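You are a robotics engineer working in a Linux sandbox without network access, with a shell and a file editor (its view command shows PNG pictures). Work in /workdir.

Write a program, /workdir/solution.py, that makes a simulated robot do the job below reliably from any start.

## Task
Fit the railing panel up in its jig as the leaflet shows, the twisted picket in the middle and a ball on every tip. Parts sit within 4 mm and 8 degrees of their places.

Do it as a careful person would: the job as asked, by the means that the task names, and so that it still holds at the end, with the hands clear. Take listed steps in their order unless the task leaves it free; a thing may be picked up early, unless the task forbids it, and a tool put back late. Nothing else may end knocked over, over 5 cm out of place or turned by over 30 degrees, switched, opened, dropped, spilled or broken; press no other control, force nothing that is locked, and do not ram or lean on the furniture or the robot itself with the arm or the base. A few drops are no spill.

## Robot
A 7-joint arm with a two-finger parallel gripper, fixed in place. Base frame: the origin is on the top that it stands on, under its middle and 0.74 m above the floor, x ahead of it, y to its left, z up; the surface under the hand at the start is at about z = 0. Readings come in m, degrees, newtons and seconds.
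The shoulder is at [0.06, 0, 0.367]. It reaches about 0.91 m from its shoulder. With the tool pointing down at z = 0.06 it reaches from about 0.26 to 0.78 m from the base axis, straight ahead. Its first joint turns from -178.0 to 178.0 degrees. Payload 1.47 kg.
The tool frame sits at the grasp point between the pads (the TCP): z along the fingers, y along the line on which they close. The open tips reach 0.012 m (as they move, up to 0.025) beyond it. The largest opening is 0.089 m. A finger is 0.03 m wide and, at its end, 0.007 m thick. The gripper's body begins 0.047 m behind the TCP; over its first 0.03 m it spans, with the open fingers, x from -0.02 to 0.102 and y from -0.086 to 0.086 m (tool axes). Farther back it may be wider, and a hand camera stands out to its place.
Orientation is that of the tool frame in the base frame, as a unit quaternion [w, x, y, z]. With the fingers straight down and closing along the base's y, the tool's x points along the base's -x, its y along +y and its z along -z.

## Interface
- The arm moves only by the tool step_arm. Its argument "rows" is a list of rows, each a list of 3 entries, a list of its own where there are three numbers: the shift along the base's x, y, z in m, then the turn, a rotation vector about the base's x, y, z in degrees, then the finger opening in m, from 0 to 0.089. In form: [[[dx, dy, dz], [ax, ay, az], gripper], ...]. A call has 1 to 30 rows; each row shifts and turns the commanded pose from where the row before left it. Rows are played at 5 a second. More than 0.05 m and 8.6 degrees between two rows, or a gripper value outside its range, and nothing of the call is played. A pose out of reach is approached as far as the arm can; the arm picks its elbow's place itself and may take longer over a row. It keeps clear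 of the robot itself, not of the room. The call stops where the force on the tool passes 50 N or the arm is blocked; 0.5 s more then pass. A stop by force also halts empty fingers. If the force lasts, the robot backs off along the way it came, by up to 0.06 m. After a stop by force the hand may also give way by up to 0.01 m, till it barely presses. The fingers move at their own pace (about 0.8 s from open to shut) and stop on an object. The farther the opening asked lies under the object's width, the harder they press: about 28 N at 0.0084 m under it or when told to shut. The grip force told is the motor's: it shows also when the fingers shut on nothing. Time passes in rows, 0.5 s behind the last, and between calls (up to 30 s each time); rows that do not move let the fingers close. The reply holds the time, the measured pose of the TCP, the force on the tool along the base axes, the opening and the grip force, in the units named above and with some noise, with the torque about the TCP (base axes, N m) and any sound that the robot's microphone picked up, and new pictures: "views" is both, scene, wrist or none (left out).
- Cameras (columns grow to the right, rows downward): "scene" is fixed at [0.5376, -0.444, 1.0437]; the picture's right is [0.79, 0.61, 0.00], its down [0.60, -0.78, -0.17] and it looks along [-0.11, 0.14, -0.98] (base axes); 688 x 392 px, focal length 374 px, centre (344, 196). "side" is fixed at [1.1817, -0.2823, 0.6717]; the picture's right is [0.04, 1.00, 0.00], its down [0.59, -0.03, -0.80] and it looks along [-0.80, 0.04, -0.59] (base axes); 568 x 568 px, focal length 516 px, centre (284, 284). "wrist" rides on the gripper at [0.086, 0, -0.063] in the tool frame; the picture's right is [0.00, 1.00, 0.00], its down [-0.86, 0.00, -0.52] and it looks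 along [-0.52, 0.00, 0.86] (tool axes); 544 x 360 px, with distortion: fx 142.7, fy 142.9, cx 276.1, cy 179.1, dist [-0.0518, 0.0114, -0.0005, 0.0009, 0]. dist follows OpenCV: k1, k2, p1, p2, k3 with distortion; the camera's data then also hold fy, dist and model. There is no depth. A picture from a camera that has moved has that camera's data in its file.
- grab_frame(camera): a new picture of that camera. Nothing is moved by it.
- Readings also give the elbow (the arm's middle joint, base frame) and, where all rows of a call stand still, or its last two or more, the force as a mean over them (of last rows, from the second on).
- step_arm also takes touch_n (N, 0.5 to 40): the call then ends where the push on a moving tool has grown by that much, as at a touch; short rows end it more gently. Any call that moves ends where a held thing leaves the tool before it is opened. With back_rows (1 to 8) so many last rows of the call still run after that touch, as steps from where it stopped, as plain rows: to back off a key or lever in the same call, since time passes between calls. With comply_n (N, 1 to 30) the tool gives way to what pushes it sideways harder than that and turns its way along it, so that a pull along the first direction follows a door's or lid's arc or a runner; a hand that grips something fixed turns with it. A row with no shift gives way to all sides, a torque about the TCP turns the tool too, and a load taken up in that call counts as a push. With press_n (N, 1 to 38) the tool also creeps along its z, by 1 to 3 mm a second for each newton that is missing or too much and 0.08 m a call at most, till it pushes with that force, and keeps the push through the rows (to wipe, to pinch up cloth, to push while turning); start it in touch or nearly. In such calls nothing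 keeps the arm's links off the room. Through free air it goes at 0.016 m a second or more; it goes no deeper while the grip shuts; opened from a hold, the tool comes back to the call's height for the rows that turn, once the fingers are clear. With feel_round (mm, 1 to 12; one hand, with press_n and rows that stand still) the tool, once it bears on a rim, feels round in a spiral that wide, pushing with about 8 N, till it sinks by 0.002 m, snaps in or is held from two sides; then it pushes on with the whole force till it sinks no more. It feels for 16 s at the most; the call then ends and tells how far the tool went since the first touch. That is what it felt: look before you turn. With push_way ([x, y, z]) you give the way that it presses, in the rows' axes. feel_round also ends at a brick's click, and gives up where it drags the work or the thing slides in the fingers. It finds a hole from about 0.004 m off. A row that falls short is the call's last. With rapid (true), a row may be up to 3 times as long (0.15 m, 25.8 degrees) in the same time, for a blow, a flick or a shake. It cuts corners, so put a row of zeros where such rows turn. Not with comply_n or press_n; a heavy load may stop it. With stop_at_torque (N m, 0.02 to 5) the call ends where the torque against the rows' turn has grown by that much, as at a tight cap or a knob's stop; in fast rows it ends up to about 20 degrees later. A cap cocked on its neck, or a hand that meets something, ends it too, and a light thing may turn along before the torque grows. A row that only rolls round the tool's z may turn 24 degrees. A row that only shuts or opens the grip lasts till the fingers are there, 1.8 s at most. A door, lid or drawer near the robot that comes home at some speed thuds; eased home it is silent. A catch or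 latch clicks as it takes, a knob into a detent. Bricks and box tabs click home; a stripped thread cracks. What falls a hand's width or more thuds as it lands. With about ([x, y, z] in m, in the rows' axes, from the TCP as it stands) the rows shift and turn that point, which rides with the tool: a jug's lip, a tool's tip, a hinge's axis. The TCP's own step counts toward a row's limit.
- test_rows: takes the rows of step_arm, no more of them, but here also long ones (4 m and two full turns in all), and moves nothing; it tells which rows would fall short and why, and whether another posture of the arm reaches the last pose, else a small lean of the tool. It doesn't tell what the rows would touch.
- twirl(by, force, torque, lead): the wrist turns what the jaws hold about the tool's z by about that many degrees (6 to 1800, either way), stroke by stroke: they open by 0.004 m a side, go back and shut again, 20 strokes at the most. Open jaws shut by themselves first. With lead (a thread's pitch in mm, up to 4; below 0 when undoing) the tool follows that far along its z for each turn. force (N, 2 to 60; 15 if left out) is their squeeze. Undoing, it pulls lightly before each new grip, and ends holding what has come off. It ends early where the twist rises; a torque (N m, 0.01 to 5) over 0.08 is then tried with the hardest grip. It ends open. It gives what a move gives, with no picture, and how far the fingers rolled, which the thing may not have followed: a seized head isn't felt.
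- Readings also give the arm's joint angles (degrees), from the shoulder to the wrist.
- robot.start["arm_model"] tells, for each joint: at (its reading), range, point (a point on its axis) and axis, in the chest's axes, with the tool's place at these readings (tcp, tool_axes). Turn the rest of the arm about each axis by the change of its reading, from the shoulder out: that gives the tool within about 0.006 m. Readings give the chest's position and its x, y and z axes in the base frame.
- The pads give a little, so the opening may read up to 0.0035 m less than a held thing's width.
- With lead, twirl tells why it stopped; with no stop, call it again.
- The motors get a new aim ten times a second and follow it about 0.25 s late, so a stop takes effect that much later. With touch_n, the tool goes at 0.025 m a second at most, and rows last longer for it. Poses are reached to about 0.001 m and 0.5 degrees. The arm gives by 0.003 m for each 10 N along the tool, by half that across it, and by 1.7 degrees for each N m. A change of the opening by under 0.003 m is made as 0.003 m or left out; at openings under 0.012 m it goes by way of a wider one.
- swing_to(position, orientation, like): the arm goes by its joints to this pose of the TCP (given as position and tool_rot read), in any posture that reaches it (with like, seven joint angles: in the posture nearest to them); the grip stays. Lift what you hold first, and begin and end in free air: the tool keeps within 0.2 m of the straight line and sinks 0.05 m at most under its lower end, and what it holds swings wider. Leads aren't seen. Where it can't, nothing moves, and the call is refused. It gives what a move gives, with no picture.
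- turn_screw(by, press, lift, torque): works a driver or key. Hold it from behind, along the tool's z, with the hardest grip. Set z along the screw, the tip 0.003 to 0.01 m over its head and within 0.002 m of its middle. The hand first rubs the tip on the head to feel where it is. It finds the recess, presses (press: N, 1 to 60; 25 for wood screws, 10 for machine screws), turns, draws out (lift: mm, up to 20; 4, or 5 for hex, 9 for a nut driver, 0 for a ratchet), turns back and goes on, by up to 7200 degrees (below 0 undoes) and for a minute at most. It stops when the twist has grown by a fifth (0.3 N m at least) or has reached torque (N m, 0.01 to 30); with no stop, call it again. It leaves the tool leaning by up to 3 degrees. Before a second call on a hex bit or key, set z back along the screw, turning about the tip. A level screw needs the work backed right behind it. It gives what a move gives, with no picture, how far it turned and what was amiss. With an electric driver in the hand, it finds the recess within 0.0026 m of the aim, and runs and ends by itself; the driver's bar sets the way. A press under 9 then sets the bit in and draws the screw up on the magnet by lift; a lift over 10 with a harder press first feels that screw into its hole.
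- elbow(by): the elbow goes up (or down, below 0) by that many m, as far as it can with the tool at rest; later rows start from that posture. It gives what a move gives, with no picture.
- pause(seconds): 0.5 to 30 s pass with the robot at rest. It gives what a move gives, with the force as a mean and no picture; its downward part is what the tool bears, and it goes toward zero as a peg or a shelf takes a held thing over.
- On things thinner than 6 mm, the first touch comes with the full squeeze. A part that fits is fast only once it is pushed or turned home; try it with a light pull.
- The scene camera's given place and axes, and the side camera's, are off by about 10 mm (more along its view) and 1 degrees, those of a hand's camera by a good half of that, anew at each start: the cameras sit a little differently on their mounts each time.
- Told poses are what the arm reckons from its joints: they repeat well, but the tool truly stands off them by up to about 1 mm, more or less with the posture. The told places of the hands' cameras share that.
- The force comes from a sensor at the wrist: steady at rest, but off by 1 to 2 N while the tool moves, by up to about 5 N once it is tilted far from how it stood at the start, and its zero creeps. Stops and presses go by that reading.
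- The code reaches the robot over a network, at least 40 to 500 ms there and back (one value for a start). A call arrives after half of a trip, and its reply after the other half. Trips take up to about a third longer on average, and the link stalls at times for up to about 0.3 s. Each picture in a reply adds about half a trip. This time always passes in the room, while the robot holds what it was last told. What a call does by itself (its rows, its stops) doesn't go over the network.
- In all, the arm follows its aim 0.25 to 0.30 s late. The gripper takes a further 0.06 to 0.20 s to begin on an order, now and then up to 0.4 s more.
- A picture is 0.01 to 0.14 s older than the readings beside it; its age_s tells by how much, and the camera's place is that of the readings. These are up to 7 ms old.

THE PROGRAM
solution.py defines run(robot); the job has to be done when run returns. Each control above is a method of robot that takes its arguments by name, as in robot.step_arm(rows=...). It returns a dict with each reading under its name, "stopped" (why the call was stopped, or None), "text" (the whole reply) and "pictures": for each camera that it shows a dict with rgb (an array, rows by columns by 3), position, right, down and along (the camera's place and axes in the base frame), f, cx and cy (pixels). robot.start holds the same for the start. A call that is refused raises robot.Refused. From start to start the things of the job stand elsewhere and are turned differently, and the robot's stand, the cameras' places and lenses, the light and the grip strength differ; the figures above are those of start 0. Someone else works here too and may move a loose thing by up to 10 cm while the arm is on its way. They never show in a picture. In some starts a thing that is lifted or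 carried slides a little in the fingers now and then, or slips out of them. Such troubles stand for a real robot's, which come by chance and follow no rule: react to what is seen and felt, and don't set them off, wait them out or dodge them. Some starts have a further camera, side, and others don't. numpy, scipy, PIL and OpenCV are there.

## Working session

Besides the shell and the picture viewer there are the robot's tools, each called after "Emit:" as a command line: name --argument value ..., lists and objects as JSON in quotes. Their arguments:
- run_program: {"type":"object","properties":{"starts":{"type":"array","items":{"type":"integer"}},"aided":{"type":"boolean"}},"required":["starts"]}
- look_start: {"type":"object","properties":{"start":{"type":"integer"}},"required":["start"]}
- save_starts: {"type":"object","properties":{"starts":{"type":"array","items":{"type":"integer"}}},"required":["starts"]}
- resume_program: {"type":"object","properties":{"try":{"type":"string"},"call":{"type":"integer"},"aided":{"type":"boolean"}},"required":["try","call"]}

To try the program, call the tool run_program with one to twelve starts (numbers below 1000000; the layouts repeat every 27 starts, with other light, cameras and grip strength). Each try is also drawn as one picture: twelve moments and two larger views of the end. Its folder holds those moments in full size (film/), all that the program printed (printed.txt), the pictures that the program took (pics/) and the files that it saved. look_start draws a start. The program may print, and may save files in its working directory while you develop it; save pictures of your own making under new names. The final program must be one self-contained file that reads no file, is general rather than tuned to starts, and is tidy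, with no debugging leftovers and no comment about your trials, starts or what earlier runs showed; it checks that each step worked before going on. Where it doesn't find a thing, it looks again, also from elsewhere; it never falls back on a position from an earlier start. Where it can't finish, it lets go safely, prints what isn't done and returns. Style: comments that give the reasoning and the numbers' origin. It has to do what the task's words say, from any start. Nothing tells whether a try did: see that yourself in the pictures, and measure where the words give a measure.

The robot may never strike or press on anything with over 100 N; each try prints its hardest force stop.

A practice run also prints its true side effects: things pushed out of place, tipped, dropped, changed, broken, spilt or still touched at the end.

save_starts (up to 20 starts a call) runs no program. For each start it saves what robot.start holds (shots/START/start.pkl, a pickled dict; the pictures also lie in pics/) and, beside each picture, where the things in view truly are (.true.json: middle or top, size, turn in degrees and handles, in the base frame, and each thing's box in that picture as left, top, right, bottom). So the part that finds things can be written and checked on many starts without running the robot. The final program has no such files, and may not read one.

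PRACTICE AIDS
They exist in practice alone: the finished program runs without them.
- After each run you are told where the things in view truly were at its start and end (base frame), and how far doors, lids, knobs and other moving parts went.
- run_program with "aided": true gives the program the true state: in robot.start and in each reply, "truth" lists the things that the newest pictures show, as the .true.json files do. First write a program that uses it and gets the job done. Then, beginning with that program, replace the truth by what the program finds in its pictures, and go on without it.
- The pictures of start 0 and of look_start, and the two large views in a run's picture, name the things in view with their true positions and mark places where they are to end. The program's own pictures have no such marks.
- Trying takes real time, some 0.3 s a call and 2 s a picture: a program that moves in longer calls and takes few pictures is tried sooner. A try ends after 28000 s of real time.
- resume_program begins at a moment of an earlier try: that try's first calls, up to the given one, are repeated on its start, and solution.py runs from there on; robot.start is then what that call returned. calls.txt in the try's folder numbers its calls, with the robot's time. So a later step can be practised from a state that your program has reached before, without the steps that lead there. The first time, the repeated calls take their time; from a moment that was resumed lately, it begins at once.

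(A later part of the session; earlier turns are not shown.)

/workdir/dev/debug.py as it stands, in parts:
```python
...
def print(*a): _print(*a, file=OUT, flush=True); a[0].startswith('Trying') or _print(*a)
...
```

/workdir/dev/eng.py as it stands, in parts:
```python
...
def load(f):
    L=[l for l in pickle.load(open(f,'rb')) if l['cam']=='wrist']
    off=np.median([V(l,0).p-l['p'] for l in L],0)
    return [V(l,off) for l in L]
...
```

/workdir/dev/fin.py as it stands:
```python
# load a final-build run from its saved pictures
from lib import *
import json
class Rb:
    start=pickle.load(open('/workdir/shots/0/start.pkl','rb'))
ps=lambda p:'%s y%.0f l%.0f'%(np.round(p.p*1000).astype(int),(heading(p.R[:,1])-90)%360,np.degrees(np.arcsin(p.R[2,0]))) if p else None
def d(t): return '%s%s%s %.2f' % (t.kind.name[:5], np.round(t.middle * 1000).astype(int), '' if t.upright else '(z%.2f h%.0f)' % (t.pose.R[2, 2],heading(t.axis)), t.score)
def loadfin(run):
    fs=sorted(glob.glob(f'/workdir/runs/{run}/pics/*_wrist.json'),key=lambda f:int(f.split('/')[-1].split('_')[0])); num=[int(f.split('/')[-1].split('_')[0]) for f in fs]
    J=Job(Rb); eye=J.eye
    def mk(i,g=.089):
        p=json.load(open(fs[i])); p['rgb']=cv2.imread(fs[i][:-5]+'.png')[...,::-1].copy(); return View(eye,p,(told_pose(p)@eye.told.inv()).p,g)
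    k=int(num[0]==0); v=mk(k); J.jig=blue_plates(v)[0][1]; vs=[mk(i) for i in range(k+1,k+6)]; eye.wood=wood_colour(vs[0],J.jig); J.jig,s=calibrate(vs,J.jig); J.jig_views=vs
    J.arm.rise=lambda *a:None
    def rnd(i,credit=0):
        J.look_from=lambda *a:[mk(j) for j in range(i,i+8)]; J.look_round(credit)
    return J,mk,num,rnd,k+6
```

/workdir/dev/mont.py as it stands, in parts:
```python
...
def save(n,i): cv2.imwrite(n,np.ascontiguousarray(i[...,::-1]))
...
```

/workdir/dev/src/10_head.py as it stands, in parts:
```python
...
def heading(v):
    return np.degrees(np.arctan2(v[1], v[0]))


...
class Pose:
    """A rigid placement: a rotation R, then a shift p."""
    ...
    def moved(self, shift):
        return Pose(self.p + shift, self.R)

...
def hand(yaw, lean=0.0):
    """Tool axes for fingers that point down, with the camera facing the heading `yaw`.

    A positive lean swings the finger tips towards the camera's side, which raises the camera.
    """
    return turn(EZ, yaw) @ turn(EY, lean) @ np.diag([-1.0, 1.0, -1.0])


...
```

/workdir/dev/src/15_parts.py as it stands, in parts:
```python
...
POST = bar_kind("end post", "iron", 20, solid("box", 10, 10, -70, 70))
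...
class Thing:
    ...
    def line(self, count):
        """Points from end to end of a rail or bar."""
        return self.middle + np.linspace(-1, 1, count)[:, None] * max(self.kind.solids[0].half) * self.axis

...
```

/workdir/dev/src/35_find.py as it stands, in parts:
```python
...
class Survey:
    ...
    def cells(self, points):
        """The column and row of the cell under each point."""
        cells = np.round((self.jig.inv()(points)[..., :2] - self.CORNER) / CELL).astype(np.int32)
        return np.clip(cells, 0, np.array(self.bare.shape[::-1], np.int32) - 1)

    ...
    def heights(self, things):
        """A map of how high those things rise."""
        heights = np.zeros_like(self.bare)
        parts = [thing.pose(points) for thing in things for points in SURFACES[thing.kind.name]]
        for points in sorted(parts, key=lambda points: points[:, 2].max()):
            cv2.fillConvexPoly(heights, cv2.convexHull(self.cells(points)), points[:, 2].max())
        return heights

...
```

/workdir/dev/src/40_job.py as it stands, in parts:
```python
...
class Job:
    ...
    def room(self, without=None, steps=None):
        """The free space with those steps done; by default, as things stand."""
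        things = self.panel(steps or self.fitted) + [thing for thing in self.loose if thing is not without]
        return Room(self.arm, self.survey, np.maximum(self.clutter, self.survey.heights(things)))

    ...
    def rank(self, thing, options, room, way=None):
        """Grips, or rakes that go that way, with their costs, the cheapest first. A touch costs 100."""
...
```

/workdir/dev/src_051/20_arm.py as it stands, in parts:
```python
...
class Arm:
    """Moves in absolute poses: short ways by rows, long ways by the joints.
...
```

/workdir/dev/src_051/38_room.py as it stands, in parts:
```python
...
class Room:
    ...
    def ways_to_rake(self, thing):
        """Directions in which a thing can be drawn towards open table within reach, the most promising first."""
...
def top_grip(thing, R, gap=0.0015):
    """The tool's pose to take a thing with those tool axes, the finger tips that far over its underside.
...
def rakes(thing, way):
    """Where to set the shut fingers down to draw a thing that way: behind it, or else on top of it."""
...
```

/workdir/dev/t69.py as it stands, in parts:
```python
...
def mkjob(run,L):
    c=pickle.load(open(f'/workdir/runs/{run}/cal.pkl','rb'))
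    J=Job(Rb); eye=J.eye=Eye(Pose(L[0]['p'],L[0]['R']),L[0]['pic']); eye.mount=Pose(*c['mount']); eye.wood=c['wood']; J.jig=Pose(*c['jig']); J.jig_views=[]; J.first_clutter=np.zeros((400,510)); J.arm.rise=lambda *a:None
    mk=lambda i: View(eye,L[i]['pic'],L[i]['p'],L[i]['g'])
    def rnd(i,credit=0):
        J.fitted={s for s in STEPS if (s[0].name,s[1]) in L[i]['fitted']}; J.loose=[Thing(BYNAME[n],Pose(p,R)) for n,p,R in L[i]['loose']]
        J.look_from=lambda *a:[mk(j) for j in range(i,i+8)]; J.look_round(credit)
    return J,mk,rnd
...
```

View /tmp/a.png

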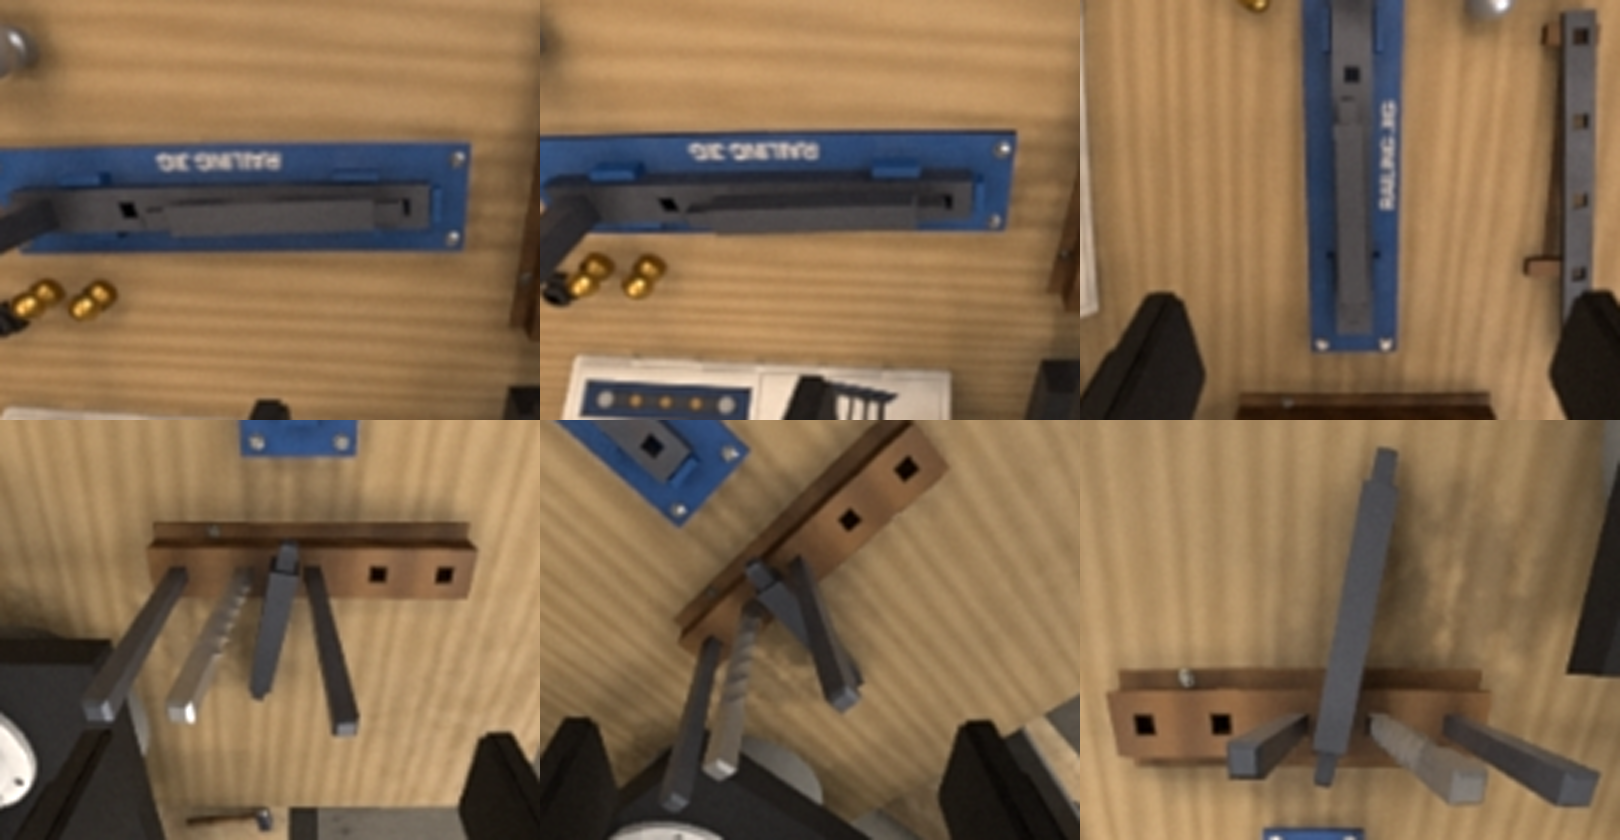

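```bash
cd /workdir/dev; export OMP_NUM_THREADS=1; cat > t73.py <<'E'
from t69 import *
L=pickle.load(open('/tmp/l242.pkl','rb')); J,mk,rnd=mkjob('053_start242',L)
c=pickle.load(open('/workdir/runs/053_start242/cal.pkl','rb'))
class R2: start=dict(Rb.start,**c['start'])
J.arm=Arm(R2); J.arm.first_pose=Pose(*c['first']); J.arm.rise=lambda *a:None
rnd(90); t=[t for t in J.loose if t.kind is POST][0]; print(d(t)); room=J.room(without=t)
opts=[]
for side,lean,shift,roll in product((0,180),(-45,-35,-20,0,20,35,45,55),(0,.03,.05,.068),(0,)):
    p=top_grip(t,hand(side+heading(t.axis),lean)).moved(shift*t.axis); opts.append((0,p))
rk=sorted([(J.rank(t,[o],room)[0][0],ps(o[1])) for o in opts])
for r in rk[:8]: print('%.0f'%r[0],r[1])
for w in room.ways_to_rake(t): r=J.rank(t,rakes(t,w),room,w)[0]; print('rake',w,r[0],ps(r[1]))
S=J.survey; im=np.dstack([np.clip(np.maximum(J.clutter,S.heights(J.loose))/.1,0,1)*255]*3).astype(np.uint8); 
for p in t.line(20): cv2.circle(im,tuple(map(int,S.cells(p))),1,(255,0,0),-1)
save('/tmp/a.png',cv2.resize(im[::-1],None,fx=2,fy=2))
E
python3 t73.py
```

```text
end p[ 120 -242   31](z-0.26 h169) 0.75
22 [ 116 -242   44] y349 l-45
52 [  69 -233   32] y349 l-35
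76 [  52 -229   27] y349 l-35
81 [  88 -236   37] y349 l-35
170 [  87 -236   36] y349 l-45
222 [  68 -232   31] y349 l-45
250 [  93 -237   36] y169 l-20
256 [ 124 -243   44] y169 l-45
```

View /tmp/a.png

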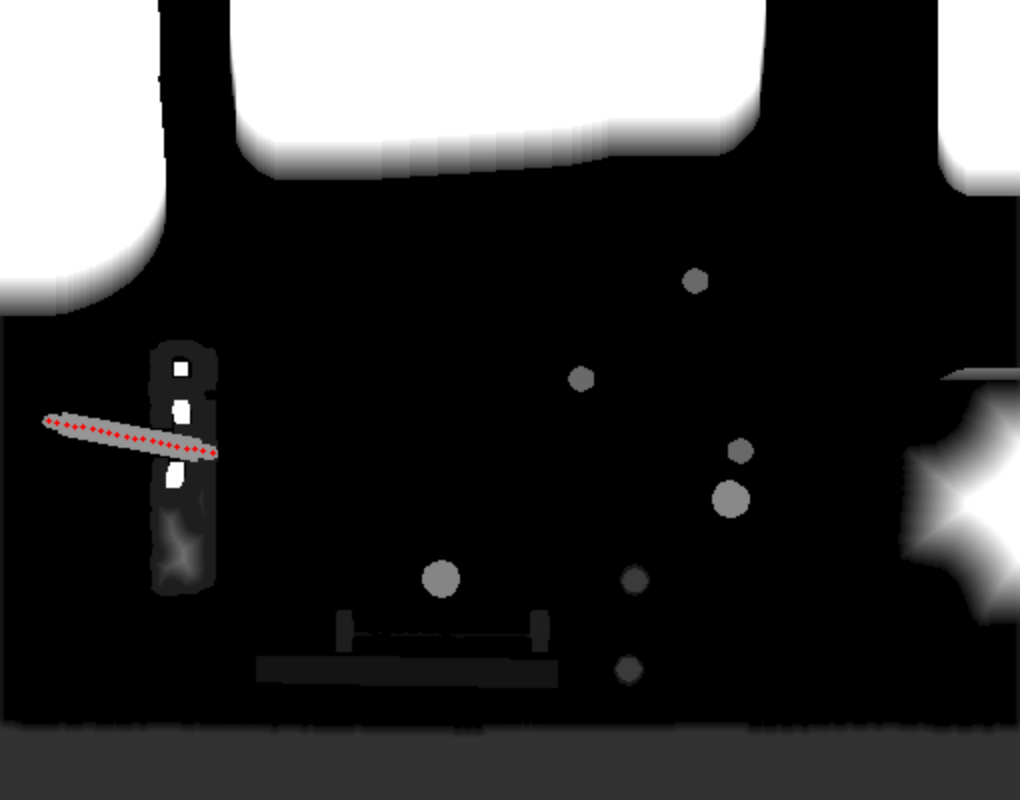

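```bash
cd /workdir; ls dev dev/src; wc -l dev/src/*.py; cat dev/mk.sh; cat dev/opt.py; cat dev/src/10_head.py dev/src/15_parts.py
```

```text
dev:
ba1.pkl
ba1.py
ba2.pkl
ba2.py
base.py
col.py
collect.py
debug.py
e1.py
e2.py
e3.py
e4.py
e5.py
ed.py
eng.py
exp1.py
exp2.py
f1.py
f2.py
fin.py
final_043.py
final_046.py
fk.py
gfit.py
lay.py
lib.py
mk.sh
mont.py
o.png
opt.py
post.py
res.py
s.sh
show.sh
sm.sh
src
src_029
src_043
src_045
src_051
t1.py
t10.py
t11.py
t12.py
t13.py
t14.py
t15.py
t16.py
t17.py
t18.py
t19.py
t2.py
t20.py
t21.py
t22.py
t23.py
t24.py
t25.py
t26.py
t27.py
t28.py
t29.py
t3.py
t30.py
t31.py
t32.py
t33.py
t34.py
t35.py
t36.py
t37.py
t38.py
t39.py
t4.py
t40.py
t41.py
t42.py
t43.py
t44.py
t45.py
t46.py
t47.py
t48.py
t49.py
t5.py
t50.py
t51.py
t52.py
t53.py
t54.py
t55.py
t56.py
t57.py
t58.py
t59.py
t6.py
t60.py
t61.py
t62.py
t63.py
t64.py
t65.py
t66.py
t67.py
t68.py
t69.py
t7.py
t70.py
t71.py
t72.py
t73.py
t8.py
t9.py
vis0.py

dev/src:
10_head.py
15_parts.py
20_arm.py
30_vision.py
35_find.py
38_room.py
40_job.py
    72 dev/src/10_head.py
   152 dev/src/15_parts.py
   164 dev/src/20_arm.py
   346 dev/src/30_vision.py
   366 dev/src/35_find.py
   270 dev/src/38_room.py
   630 dev/src/40_job.py
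  2000 total
#!/bin/bash
cd /workdir; cat dev/src/*.py $@ > solution.py; python3 -m pyflakes solution.py 2>/dev/null; python3 -c "import ast;ast.parse(open('solution.py').read())"; wc -l solution.py
DROP = 0.0
PERCH = 0.45
"""Fit up the railing panel in its jig, in the order of the leaflet."""

from collections import Counter, namedtuple
from functools import cached_property, lru_cache, partial
from itertools import cycle, product

import cv2
import numpy as np
from scipy.ndimage import gaussian_filter1d
from scipy.spatial.transform import Rotation

MM = 0.001
EX, EY, EZ = np.eye(3)


def unit(v):
    return v / np.linalg.norm(v, axis=-1, keepdims=True)


def turn(axis, degrees):
    return Rotation.from_rotvec(np.radians(degrees) * np.asarray(axis, float)).as_matrix()


def rotvec(R):
    """The rotation vector of a matrix, in degrees."""
    return Rotation.from_matrix(R).as_rotvec(degrees=True)


def heading(v):
    return np.degrees(np.arctan2(v[1], v[0]))


def wrap(angle, period=360.0):
    return (angle + period / 2) % period - period / 2


class Pose:
    """A rigid placement: a rotation R, then a shift p."""

    def __init__(self, p=(0, 0, 0), R=np.eye(3)):
        self.p, self.R = np.array(p, float), np.array(R, float)

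    def __matmul__(self, other):
        return Pose(self.p + self.R @ other.p, self.R @ other.R)

    def __call__(self, points):
        return self.p + np.asarray(points, float) @ self.R.T

    def inv(self):
        return Pose(-self.p @ self.R, self.R.T)

    def moved(self, shift):
        return Pose(self.p + shift, self.R)

    def at(self, z):
        return Pose([self.p[0], self.p[1], z], self.R)


def hand(yaw, lean=0.0):
    """Tool axes for fingers that point down, with the camera facing the heading `yaw`.

    A positive lean swings the finger tips towards the camera's side, which raises the camera.
    """
    return turn(EZ, yaw) @ turn(EY, lean) @ np.diag([-1.0, 1.0, -1.0])


class Mishap(Exception):
    """A step did not work out; the caller looks again and decides how to go on."""


class Misjudged(Mishap):
    """A closer look has changed the plan. Nothing has been touched."""


# --------------------------------------------------------------------------------------------
# The parts. Sizes in mm, measured in close pictures and by the grip.
# --------------------------------------------------------------------------------------------

Solid = namedtuple("Solid", "shape middle half")  # shape: box, rod (along z), ball or hole


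class Kind:
    """A sort of part: its colour, its width between the jaws and the solids that make it up."""

    def __init__(self, name, colour, width, solids):
        self.name, self.colour, self.width, self.solids = name, colour, width, solids


def solid(shape, half_x, half_y, bottom, top, x=0.0):
    return Solid(shape, np.array([x, 0, (bottom + top) / 2]) * MM,
                 np.array([half_x, half_y, (top - bottom) / 2]) * MM)


def rail_kind(name, width, height):
    holes = [solid("hole", 6, 6, height / 2 - 2, height / 2, x=65 * i) for i in range(-2, 3)]
    return Kind(name, "steel", width * MM,
                [solid("box", 150, width / 2, -height / 2, height / 2)] + holes)


def bar_kind(name, colour, width, *waist):
    # Both ends taper from 12 to 7 mm square over their last 4 mm.
    return Kind(name, colour, width * MM,
                [solid("box", 6, 6, -86, 86), solid("box", 3.5, 3.5, -90, 90), *waist])


def ball_kind(name, colour, radius, centre):
    return Kind(name, colour, 2 * radius * MM,
                [solid("ball", radius, radius, centre - radius, centre + radius),
                 solid("rod", 12, 12, 0, 12), solid("rod", 8.5, 8.5, 12, 20)])


# Rails lie along their x and bars along their z, both about their middles.
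# Shoes and balls have their origin in the middle of the face that they stand on.
JIG = Kind("jig", "blue", 0.08, [solid("box", 180, 40, 0, 8)])
TUBE = rail_kind("tube rail", 30, 20)
FLAT = rail_kind("flat rail", 25, 8)
POST = bar_kind("end post", "iron", 20, solid("box", 10, 10, -70, 70))
PLAIN = bar_kind("plain picket", "iron", 12)
TWISTED = bar_kind("twisted picket", "bright iron", 16, solid("rod", 7.5, 7.5, -58, 58))
SHOE = Kind("shoe", "black", 0.029, [solid("rod", 10, 10, 0, 23),
                                     solid("rod", 14.5, 14.5, 1, 9.5), solid("rod", 11.5, 11.5, 13, 21)])
LARGE = ball_kind("large ball", "silver", 18, 34)
SMALL = ball_kind("small ball", "gold", 12, 29)
RAILS, BARS, BALLS = (TUBE, FLAT), (POST, PLAIN, TWISTED), (LARGE, SMALL)
FITTINGS = (SHOE, *BALLS)


def alike(kind):
    """The two sorts of picket are sought as one."""
    return PLAIN if kind is TWISTED else kind


PITCH = 65 * MM  # from hole to hole
# Heights over the table in the finished panel.
JIG_TOP, TUBE_TOP, FLAT_TOP, TIP = 0.008, 0.028, 0.176, 0.188


def surface(part):
    """Points that span a solid, at most about 15 mm apart."""
    if part.shape in ("box", "hole"):
        points = list(product(*(np.linspace(-1, 1, 2 + int(h / 0.008)) for h in part.half)))
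    else:
        levels = np.linspace(-1, 1, 9 if part.shape == "ball" else 2)
        radii = np.sqrt(1 - levels ** 2) if part.shape == "ball" else np.ones(2)
        points = [turn(EZ, angle) @ [r, 0, z] for r, z in zip(radii, levels) for angle in range(0, 360, 30)]
    return part.middle + part.half * np.array(points)


SURFACES = {kind.name: [surface(part) for part in kind.solids] for kind in (JIG, *RAILS, *BARS, *FITTINGS)}


class Thing:
    """A part at a pose, with how well (0 to 1) the pictures bore that out."""

    def __init__(self, kind, pose, score=1.0):
        self.kind, self.pose, self.score = kind, pose, score

    @property
    def middle(self):
        return self.pose(self.kind.solids[0].middle)

    @property
    def points(self):
        return self.pose(np.vstack(SURFACES[self.kind.name]))

    @property
    def bulk(self):
        """The middle of the box round it."""
        return (self.points.min(0) + self.points.max(0)) / 2

    @property
    def upright(self):
        """Within 15 degrees of the way it is fitted; the jaws square up that much."""
        return self.pose.R[2, 2] > 0.966

    @property
    def on_end(self):
        return abs(self.axis[2]) > 0.8

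    @property
    def on_edge(self):
        return self.kind in RAILS and abs(self.pose.R[2, 1]) > 0.8

    @property
    def axis(self):
        """The direction of its length."""
        return self.pose.R[:, 0 if self.kind in RAILS else 2]

    def line(self, count):
        """Points from end to end of a rail or bar."""
        return self.middle + np.linspace(-1, 1, count)[:, None] * max(self.kind.solids[0].half) * self.axis

    def distance(self, point):
        return np.linalg.norm(self.points - point, axis=1).min()

    def meets(self, point):
        """Whether the point lies within 4 mm of the box round its first solid."""
        _, middle, half = self.kind.solids[0]
        return np.all(np.abs(self.pose.inv()(point) - middle) < half + 0.004)


def resting(kind, spot, R):
    """A part with those axes that rests on a level face, the middle of its first solid over that spot."""
    pose = Pose(spot - R @ kind.solids[0].middle, R)
    return Thing(kind, pose.moved((spot[2] - Thing(kind, pose).points[:, 2].min()) * EZ))


def laid_along(kind, middle, axis, roll=0):
    """A rail or bar along that line, rolled from level by so many degrees, but not sunk into the table."""
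    across = unit(np.cross(EZ, axis))
    R = np.column_stack([axis, across, np.cross(axis, across)]) @ turn(EX, roll) @ turn(EY, 90 * (kind in BARS))
    return Thing(kind, Pose(middle - min(Thing(kind, Pose(middle, R)).points[:, 2].min(), 0) * EZ, R))


def lying(kind, direction):
    """Axes of a shoe or ball on its side, its foot towards that heading."""
    # The large ball's sphere is 6 mm thicker than its collar, 34 mm along, which raises it by 10 degrees.
    # A shoe rests on its flange alone, or 12 degrees farther over with its head down too.
    return turn(EZ, direction) @ turn(EY, {LARGE: -80, SMALL: -90, SHOE: -96}[kind])


def rests(kind):
    """The ways a shoe or ball can rest: standing, on its side or, a shoe only, on its head."""
    return [np.eye(3), *(lying(kind, direction) for direction in range(0, 360, 45))] + [turn(EX, 180)] * (kind is SHOE)
```

```bash
cd /workdir; cat dev/src/20_arm.py dev/src/38_room.py
```

```text
# --------------------------------------------------------------------------------------------
# Moving
# --------------------------------------------------------------------------------------------

def tip_reach(opening):
    """How far the finger tips lie beyond the TCP: 24.5 mm shut, 12 mm wide open."""
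    return 0.0245 - 1.58 * opening ** 2


def between(start, goal, step, pace):
    """Poses from start to goal, both included, at most `step` m and `pace` degrees apart."""
    shift, spin = goal.p - start.p, rotvec(goal.R @ start.R.T)
    count = int(np.ceil(max(np.linalg.norm(shift) / step, np.linalg.norm(spin) / pace, 1e-6)))
    return [Pose(start.p + t * shift, turn(spin, t) @ start.R) for t in np.linspace(0, 1, count + 1)]


class Arm:
    """Moves in absolute poses: short ways by rows, long ways by the joints.

    Over long rows the robot lets its elbow drift sideways, as far as the wall. So the posture at the
    end of every long move is worked out here, with the elbow up.
    """

    # How firmly each joint is kept at its first guess: the third turns the elbow, the fifth the forearm.
    STIFFNESS = np.array([0, 0, 2e-3, 0, 1e-4, 0, 0])

    def __init__(self, robot):
        self.robot = robot
        self.read(robot.start)
        self.aim = self.first_pose = self.pose
        self.opening = min(self.width, 0.089)
        model = robot.start["arm_model"]
        self.joints = list(zip(np.add(robot.start["chest position"], model["point"]),
                               unit(np.array(model["axis"])), model["at"]))
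        self.least, self.most = np.array(model["range"]).T
        # The elbow is straight at 23 degrees; 34 leave 3 mm of reach. Bent farther than this, elbow and
        # wrist bring the hand close to the arm. Near the last joint's stop, rows swing the elbow out.
        self.least[3:], self.most[3:] = (34, -130, -65, -170), (168, 130, 150, 170)

    def read(self, reply):
        w, x, y, z = reply["tool_rot"]
        self.reply = reply
        self.pose = Pose(reply["position"], Rotation.from_quat([x, y, z, w]).as_matrix())
        self.angles, self.width = np.array(reply["joint angles"]), reply["grip_width"]

    @property
    def holds(self):
        """The jaws have stopped well short of the opening asked."""
        return self.width > self.opening + 0.003

    def chain(self, postures):
        """For rows of joint angles: a point on each joint's axis, those axes, the TCP and the tool's axes."""
        p, R, points, axes = np.zeros((len(postures), 3)), np.eye(3), [], []
        for (point, axis, first), angles in zip(self.joints, postures.T):
            points.append(p + R @ point)
            R = R @ turn(axis, angles[:, None] - first)
            axes.append(R @ axis)
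            p = points[-1] - R @ point
        return np.stack(points, 1), np.stack(axes, 1), p + R @ self.first_pose.p, R @ self.first_pose.R

    def postures(self, poses, like=None):
        """Joint angles for each pose, near `like` or else with the elbow up. Out of reach, the elbow is straight."""
        tcp, tool = np.array([pose.p for pose in poses]), np.array([pose.R for pose in poses])
        if like is None:  # Face the wrist, 0.27 m behind the TCP, and bend as for work on the table.
            azimuth = heading((tcp - 0.27 * tool[:, :, 2]).T)
            like = np.tile([0.0, 20, 0, 110, 0, 45, 0], (len(poses), 1))
            like[:, 0], like[:, 6] = azimuth, wrap(azimuth - heading(tool[:, :, 1].T) - 90)
        angles = np.broadcast_to(like, (len(poses), 7)).copy()
        for _ in range(25):  # Damped Newton steps, in which 0.3 m count as much as a radian.
            points, axes, p, R = self.chain(angles)
            slopes = np.dstack([np.cross(axes, p[:, None] - points) / 0.3, axes])
            miss = np.hstack([np.degrees(tcp - p) / 0.3, rotvec(tool @ R.transpose(0, 2, 1))])
            step = np.linalg.solve(slopes @ slopes.transpose(0, 2, 1) + np.diag(self.STIFFNESS + 1e-3),
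                                   slopes @ miss[..., None] - (self.STIFFNESS * (angles - like))[..., None])[..., 0]
            angles += step / np.maximum(np.abs(step).max(1, keepdims=True) / 20, 1)
            angles[:, 3] = np.maximum(angles[:, 3], 25)
            if np.abs(step).max() < 0.3:
                break
        angles[np.abs(miss).max(1) > 1, 3] = 23
        angles[:, 6] = wrap(angles[:, 6])
        return angles

    def leeway(self, postures):
        """How many degrees each posture is from the nearest end of a joint's range."""
        return np.minimum(postures - self.least, self.most - postures).min(1)

    def drawn_in(self, pose, like=None):
        """The pose, moved towards the base as far as it takes to be well within reach."""
        poses = [pose.moved(-k * unit(pose.p * [1, 1, 0])) for k in np.arange(0, 0.2, 0.004)]
        return poses[np.argmax(self.postures(poses, like)[:, 3] > self.least[3] + 7)]

    def go(self, *goals, step=0.035, pace=8.0, rest=0, views="none", **options):
        """Pass through the poses, then stand for `rest` rows. Returns why it stopped, or None."""
        rows = []
        for goal in goals:
            poses, self.aim = between(self.aim, goal, step, pace), goal
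            rows += [[(b.p - a.p).tolist(), rotvec(b.R @ a.R.T).tolist(), self.opening]
                     for a, b in zip(poses, poses[1:])]
        rows += [[[0, 0, 0], [0, 0, 0], self.opening]] * rest
        while rows:
            batch, rows = rows[:30], rows[30:]
            self.read(self.robot.step_arm(rows=batch, views="none" if rows else views, **options))
            stopped = self.reply["stopped"] or next((key for key in self.reply if "out of reach" in key), None)
            if stopped:
                self.aim = self.pose
                return stopped
        return None

    def travel(self, *goals, **options):
        """A move through free air: any stop is a mishap."""
        stopped = self.go(*goals, **options)
        if stopped:
            raise Mishap(stopped)

    def rise(self, z, **options):
        """Go up to that height, and in towards the base if the reach calls for it."""
        self.travel(self.drawn_in(self.aim.at(max(z, self.aim.p[2])), self.angles), **options)

    def swing(self, goal, posture=None, stride=45):
        """Go by the joints, all in step; in strides, so that the robot has no other way to choose."""
        posture = self.postures([goal])[0] if posture is None else posture
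        way = np.linspace(self.angles, posture, 2 + int(np.abs(posture - self.angles)[:6].max() / stride))[1:]
        for pose, like in zip([*map(Pose, *self.chain(way)[2:])][:-1] + [goal], way):
            x, y, z, w = Rotation.from_matrix(pose.R).as_quat()
            try:
                self.read(self.robot.swing_to(position=pose.p.tolist(), orientation=[w, x, y, z], like=like.tolist()))
            except self.robot.Refused as refusal:
                raise Mishap(refusal) from None
            self.aim = self.pose if self.reply["stopped"] else pose
            if self.reply["stopped"]:
                raise Mishap(self.reply["stopped"])

    def follow(self, poses):
        """Go by the joints through poses that lie close together."""
        for pose in poses:
            self.swing(pose, self.postures([pose], self.angles)[0])

    def settle(self, goal):
        """Reach a pose closely: the joints stick by up to 1 mm, so aim off by what is missing."""
        self.travel(goal, rest=2)
        for _ in range(3):
            miss, skew = (goal.p - self.pose.p) * [1, 1, 0], goal.R @ self.pose.R.T
            if np.linalg.norm(miss) < 0.5 * MM and np.linalg.norm(rotvec(skew)) < 0.4:
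                break
            self.travel(Pose(self.aim.p + miss, skew @ self.aim.R), rest=2)

    def feel(self, shift, force, step=2 * MM, **options):
        """Shift the tool until it meets that force. Returns True if it did."""
        return bool(self.go(self.aim.moved(shift), step=step, touch_n=force, **options))

    def twist(self, point, degrees):
        """Turn about the vertical through a point of the tool, pushing down with 3 N. Returns True if it jams."""
        rows = [[[0, 0, 0], [0, 0, 2 * int(np.sign(degrees))], self.opening]] * int(abs(degrees) / 2)
        jam = {"stop_at_torque": 0.06} if degrees > 0 else {}
        self.read(self.robot.step_arm(rows=rows, about=(self.pose.R @ point * [1, 1, 0]).tolist(),
                                      press_n=3, push_way=[0, 0, -1], **jam))
        self.aim = self.pose
        return bool(self.reply["stopped"])

    def jaws(self, opening, **options):
        self.opening = float(np.clip(opening, 0, 0.089))
        self.go(rest=4, **options)


# --------------------------------------------------------------------------------------------
# Keeping clear
# --------------------------------------------------------------------------------------------

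# Spheres along the forearm: how far back from the wrist, and how far it bows out to the right there.
FOREARM = ((0, -0.01), (0, 0.02), (0.05, 0), (0.05, 0.04), (0.1, 0.02), (0.1, 0.065), (0.15, 0.065), (0.2, 0.05),
           (0.25, 0.02), (0.3, 0))
RAKE = 0.07  # how far a hemmed-in thing is drawn out: the hand's half width


@lru_cache(maxsize=None)
def hand_spheres(opening):
    """The hand as spheres in the tool's frame: x, y, z, radius, and the room to leave round each.

    The sizes are the data sheet's; the fingers' linkage draws in as they shut.
    """
    inner, tip = opening / 2, tip_reach(opening)
    spheres = []
    for side in (-1, 1):
        spheres += [(x, side * (inner + r), tip - back, r, 0.004) for x in (-0.01, 0, 0.01)
                    for back, r in ((0.005, 0.004), (0.015, 0.005), (0.027, 0.006))]
        spheres += [(0, side * (inner + 0.008), tip - 0.045, 0.014, 0.008),
                    (0, side * (0.7 * inner + 0.035), -0.066, 0.02, 0.01)]
    spheres += [(x, y, -0.063, 0.017, 0.01) for x in (0.03, 0.06, 0.086) for y in (-0.015, 0.015)]
    spheres += [(0.06, 0, -0.11, 0.03, 0.01)] + [(0, 0, z, 0.043, 0.015) for z in (-0.11, -0.15, -0.19, -0.23, -0.27)]
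    return np.array(spheres)


class Room:
    """The free space over the table."""

    LEVELS = np.arange(0.005, 0.275, 0.005)

    def __init__(self, arm, survey, heights):
        self.arm, self.survey = arm, survey
        # For each level, how far it is across the table to something that rises so high.
        self.across = np.array([distance_to(heights > level - 0.003).astype(np.float16) for level in self.LEVELS])

    def clearance(self, points):
        over = np.maximum(points[..., 2, None] - self.LEVELS, 0)
        return np.hypot(np.moveaxis(self.survey.under(self.across, points), 0, -1), over).min(-1)

    def ease(self, postures, opening, held=None, landing=False):
        """For each posture of the arm: 1 or more with room to spare, 0 at a touch, -9 out of reach."""
        joints, axes, tcp, tool = self.arm.chain(postures)
        spheres = np.array([hand_spheres(width) for width in np.broadcast_to(opening, len(tcp)).round(3)])
        if held:
            spheres = np.hstack([spheres, [[(*point, 0.002, 0.01) for point in held.points[::3]]] * len(tcp)])
        forearm = np.stack([joints[:, 4] - back * axes[:, 4] - bow * axes[:, 5] for back, bow in FOREARM], 1)
        centres = np.hstack([tcp[:, None] + spheres[..., :3] @ tool.transpose(0, 2, 1), forearm])
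        radii, margins = np.vstack([spheres[0, :, 3:], [(0.044, 0.02)] * len(FOREARM)]).T
        # Only the finger tips may come down to the table, and only to take or leave something.
        above = np.where((radii < 0.01) & landing, np.inf, centres[..., 2])
        leeway = self.arm.leeway(postures)
        return np.min([
            ((np.minimum(self.clearance(centres), above) - radii) / margins).min(1),
            np.where(leeway > 0, leeway / 7, -9),
            # A wall stands 0.5 m to the jig's left, and a pole 0.2 m behind the shoulder.
            (0.43 - self.survey.jig.inv()(centres)[..., 1].max(1)) / 0.03,
            (np.sum((joints[:, 3] - joints[:, 1]) * np.cross(axes[:, 1], EZ), 1) + 0.14) / 0.04], 0)

    def ease_along(self, paths, opening):
        """The least ease on each of some short paths of the tool, which have equally many poses."""
        postures, ease = None, np.inf
        for poses in zip(*paths):
            postures = self.arm.postures(poses, postures)
            ease = np.minimum(ease, self.ease(postures, opening, landing=True))
        return ease

    def route(self, goal, held):
        """Up, across and down, no higher than needed, since a part that slips falls that far.

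        Returns the two upper corners and the posture at the second.
        """
        arm, routes, last = self.arm, [], self.arm.postures([goal])[0]
        for z in np.arange(max(arm.aim.p[2], goal.p[2]), max(arm.aim.p[2], 0.38) + 0.001, 0.02):
            first, second = arm.drawn_in(arm.aim.at(z), arm.angles), arm.drawn_in(goal.at(z), last)
            up = arm.postures(between(arm.aim, first, 0.01, 6), arm.angles)
            down = arm.postures(between(second, goal, 0.01, 6), last)
            ease = self.ease(np.vstack([up, np.linspace(up[-1], down[0], 60), down]), arm.opening, held)
            # The two ends are given; the route has to be no worse than they are.
            routes.append((ease.min() - min(ease[0], ease[-1], 1), first, second, down[0]))
            if routes[-1][0] > -0.05:
                break
        return max(routes, key=lambda route: route[0])[1:]

    def ways_to_rake(self, thing):
        """Directions in which a thing can be drawn towards open table within reach, the most promising first."""
        line = thing.line(15)

        def merit(way):
            end = (line + RAKE * way) * [1, 1, 0]
            blocked = np.mean(self.clearance(np.array([line + k * RAKE * way for k in (0.3, 0.65, 1)])) < 0.001)
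            too_far = max(np.linalg.norm(end.mean(0)) - 0.78, 0)
            return np.minimum(self.clearance(end), 0.08).mean() - 0.3 * blocked - 2 * too_far

        ways = [turn(EZ, heading(thing.axis) + angle) @ EX
                for angle in range(0, 360, 30 if thing.kind in FITTINGS else 90)]
        return sorted((way for way in ways if merit(way) > merit(0 * way) + 0.005), key=merit, reverse=True)[:4]


def top_grip(thing, R, gap=0.0015):
    """The tool's pose to take a thing with those tool axes, the finger tips that far over its underside.

    A leaning hand takes it towards the low edge of the pads, which are 30 mm wide.
    """
    points = thing.points
    underside = points[np.linalg.norm((points - thing.middle)[:, :2], axis=1) < 0.03, 2].min()
    pose = Pose(thing.middle + 0.009 * R[2, 0] * R[:, 0], R)
    if thing.kind in FITTINGS and abs(thing.axis @ R[:, 1]) > 0.8:  # end to end
        across = (points - thing.middle) @ R[:, 1]
        pose = pose.moved((across.min() + across.max()) / 2 * R[:, 1])
    lowest = pose([[x, 0, tip_reach(thing.kind.width)] for x in (-0.015, 0.015)])[:, 2].min()
    return pose.moved(R[:, 2] * max(underside + gap - lowest, 0) / R[2, 2])


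def grips(thing):
    """Ways to take a thing from above, as (cost, tool pose). Cheap: no lean, camera facing the base."""
    leans, on_end = (0, 8, 16, 22, 28, 35, 42), thing.on_end
    if thing.kind in BARS and on_end:
        # By the upper 50 mm, the camera facing along the jig, clear of the rack's other bars.
        # The twisted picket is taken above its twist, on whose ridges the pads would not square it.
        spot = thing.pose([0, 0, 0.074 if thing.kind is TWISTED else 0.066])
        return [(lean, Pose(spot, hand(heading(thing.pose.R[:, 0]), lean))) for lean in leans]
    shifts = [0] if thing.kind in FITTINGS else [0, -0.03, 0.03]
    # What is thick enough can be taken with one finger over the jig.
    gaps = [0.0015] if thing.kind in (FLAT, PLAIN, TWISTED) else [0.0015, JIG_TOP + 0.0025]
    if thing.on_edge:  # It will be tipped over, one finger under it.
        gaps = [0.015]
    offsets = [0]
    if thing.kind in FITTINGS:  # One that has fallen may be taken end to end, and a sphere askew.
        offsets = range(0, 180, 15) if on_end else [0, 90] if thing.kind is SHOE else [0, 90, -15, 15, -30, 30]
    options = []
    for offset, side, lean, shift, gap in product(offsets, (0, 180), leans + (-20,), shifts, gaps):
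        yaw = offset + side + heading(thing.middle if on_end else thing.axis)
        facing = abs(wrap(yaw - heading(thing.middle) - 180))
        cost = abs(lean) + 0.1 * facing + 1000 * (abs(shift) + gap - gaps[0]) + 0.3 * abs(offset) * (not on_end)
        if facing < 160 or not on_end:
            options.append((cost, top_grip(thing, hand(yaw, lean), gap).moved(shift * thing.axis)))
    return options


def rakes(thing, way):
    """Where to set the shut fingers down to draw a thing that way: behind it, or else on top of it."""
    points, options = thing.points - thing.middle, []
    behind = np.max(points @ -way) + 0.004
    if thing.kind in FITTINGS:  # It is pushed low down, so that it slides and does not topple.
        places = [(0, behind, 0.012 - thing.middle[2]), (0, 0, points[:, 2].max())]
    else:
        top = np.max(points @ np.cross(thing.axis, unit(np.cross(EZ, thing.axis))))
        places = product((0, -0.04, 0.04, -0.07, 0.07), [0, behind] if abs(way @ thing.axis) < 0.5 else [0], [top])
    for (shift, back, height), yaw, lean in product(places, range(0, 360, 90), (0, -20, 20, 35, 50)):
        R = hand(heading(way) + yaw, lean)
        # The corner of the tips that is lowest, or else foremost.
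        corner = min((R @ [x, y, tip_reach(0)] for x in (-0.015, 0.015) for y in (-0.007, 0.007)),
                     key=lambda corner: corner @ (EZ - 0.01 * way))
        spot = thing.middle + shift * thing.axis + height * EZ - back * way
        options.append((0.5 * abs(lean) + 400 * abs(shift) + 25 * (not back), Pose(spot - corner, R)))
    return options


def slanted_grips(thing):
    """Ways to take a fallen thing so that it can be turned on end.

    The quarter turn is split as 55 and -35 degrees of lean: more of either meets the table.
    """
    axis = thing.pose.R[:, 2]
    if axis[2] < -0.8:  # a shoe on its head
        return [(0.1 * abs(offset), top_grip(thing, hand(heading(thing.middle) + 180 + offset, 50)))
                for offset in range(-120, 121, 30)]
    if thing.kind in BARS:  # either end may become the top
        return [(0, top_grip(thing, hand(heading(end * axis), 55)).moved(0.068 * end * axis)) for end in (-1, 1)]
    return [(0, top_grip(thing, hand(heading(axis), 55)))]


def way_out(thing, pose):
    """The tool's path as it lifts a thing that it took at that pose.

    A bar that is taken by one end would swing in the pads: it is reared with its foot on the table.
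    """
    if thing.kind not in BARS or pose.R[2, 2] < -0.65:
        return [pose, pose.moved(0.04 * retreat(thing, pose))]
    up = thing.axis * np.sign(thing.axis @ (pose.p - thing.middle))
    foot = thing.middle - 0.09 * up
    turns = [turn(unit(np.cross(up, EZ)), angle) for angle in np.linspace(0, np.degrees(np.arccos(up[2])), 10)]
    path = [Pose(pose.p, R @ pose.R).at((foot + R @ (pose.p - foot))[2]) for R in turns]
    return path + [path[-1].moved(0.04 * EZ)]


def grip_width(thing, R):
    """How wide a thing is between the jaws of a tool with those axes."""
    if thing.kind in RAILS or abs(thing.axis @ R[:, 1]) > 0.8:
        return np.ptp(thing.points @ R[:, 1])
    return thing.kind.width


def open_width(thing, R):
    """Room to spare on each side: 6 mm beside the rails, which may lie close, and 8 mm or more elsewhere."""
    return grip_width(thing, R) + (0.012 if thing.kind in RAILS else 0.02 if thing.kind in BARS else 0.016)


def retreat(thing, pose):
    """The way back from a grip: along the fingers, but straight up from the rack."""
    return EZ if thing.kind in BARS and thing.upright else -pose.R[:, 2]


def squared(held):
    """A thing in the tool's frame once the jaws have centred it and squared it to the pads."""
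    kind, R = held.kind, held.pose.R
    # Friction holds a rail that is rolled by over 13 degrees as it is, and so a fitting taken end to end.
    if abs(R[1, 2]) < (0.22 if kind in RAILS else 0.8):
        z = unit(R[:, 2] * [1, 0, 1])
        R = np.column_stack([np.cross(EY, z), EY, z])
    pose = Pose(held.middle - R @ kind.solids[0].middle, R)
    across = Thing(kind, pose).points[:, 1]
    return Thing(kind, pose.moved(-(across.min() + across.max()) / 2 * EY))


def turned_on_edge(held):
    """A rail in the tool's frame once it has rolled on until its faces lie against the pads."""
    x, z = unit(held.axis * [1, 0, 1]), np.copysign(1, held.pose.R[1, 2]) * EY
    sunk = 0.01 * abs(held.pose.R[2, 2])  # Its low edge swings down: the arm feels it 8 mm lower after 50 degrees.
    return Thing(held.kind, Pose(held.middle * [1, 0, 1] + sunk * EZ, np.column_stack([x, np.cross(z, x), z])))


def upright_lean(held):
    """The lean of the hand that brings the held thing upright."""
    x, _, z = hand(0) @ held.pose.R[:, 2]
    return -np.degrees(np.arctan2(x, z))


def can_stand(held):
    """The hand can lean from -39 to 47 degrees; a shoe is squat, and drops on its foot from 40 degrees off."""
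    return abs(held.pose.R[1, 2]) < 0.2 and (-55 if held.kind is SHOE else -39) < upright_lean(held) < 47


def can_fit(held):
    """A fitting is turned on its tip, which a hand that leans far cannot do between its neighbours."""
    return can_stand(held) and (held.kind not in FITTINGS or -8 < upright_lean(held) < 25)


def setting_axes(held):
    """Tool axes at yaw 0 for setting the held thing down: on end if the hand can lean that far."""
    if held.kind in RAILS:  # On its narrow side the tube tips over from 34 degrees on.
        x, _, z = hand(0) @ held.axis
        return turn(EX, 44 if abs(held.pose.R[1, 2]) > 0.8 else 0) @ hand(0, np.degrees(np.arctan(z / x)))
    if abs(held.pose.R[1, 2]) > 0.8:
        return hand(0)
    lean = upright_lean(held)
    if not can_stand(held):
        lean -= np.sign(lean) * (80 if held.kind is LARGE else 90)
    # A shoe is so low that the camera would meet the table at more than -15 degrees.
    return hand(0, max(lean, -15) if held.kind is SHOE else lean)


def tumbled(thing):
    """A thing as it comes to rest once it is let go: a rail falls flat, and a shoe on its foot or its side."""
    kind, spot, axis = thing.kind, thing.middle * [1, 1, 0], thing.axis
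    if kind in RAILS:  # It pivots on its lowest edge.
        (_, half_width, half_height), (_, rise, level) = kind.solids[0].half, thing.pose.R[2]
        uphill = np.sign(rise) * unit(thing.pose.R[:, 1] * [1, 1, 0])
        shift = half_width * (1 - abs(level)) + half_height * abs(rise)
        return resting(kind, spot + shift * uphill, turn(EZ, heading(axis)))
    if kind is not SHOE:
        return thing
    if axis[2] > 0.7:  # It pivots on the edge of its flange.
        return resting(kind, spot - 0.015 * axis * [1, 1, 0], np.eye(3))
    return resting(kind, spot, lying(kind, heading(-axis)))
```

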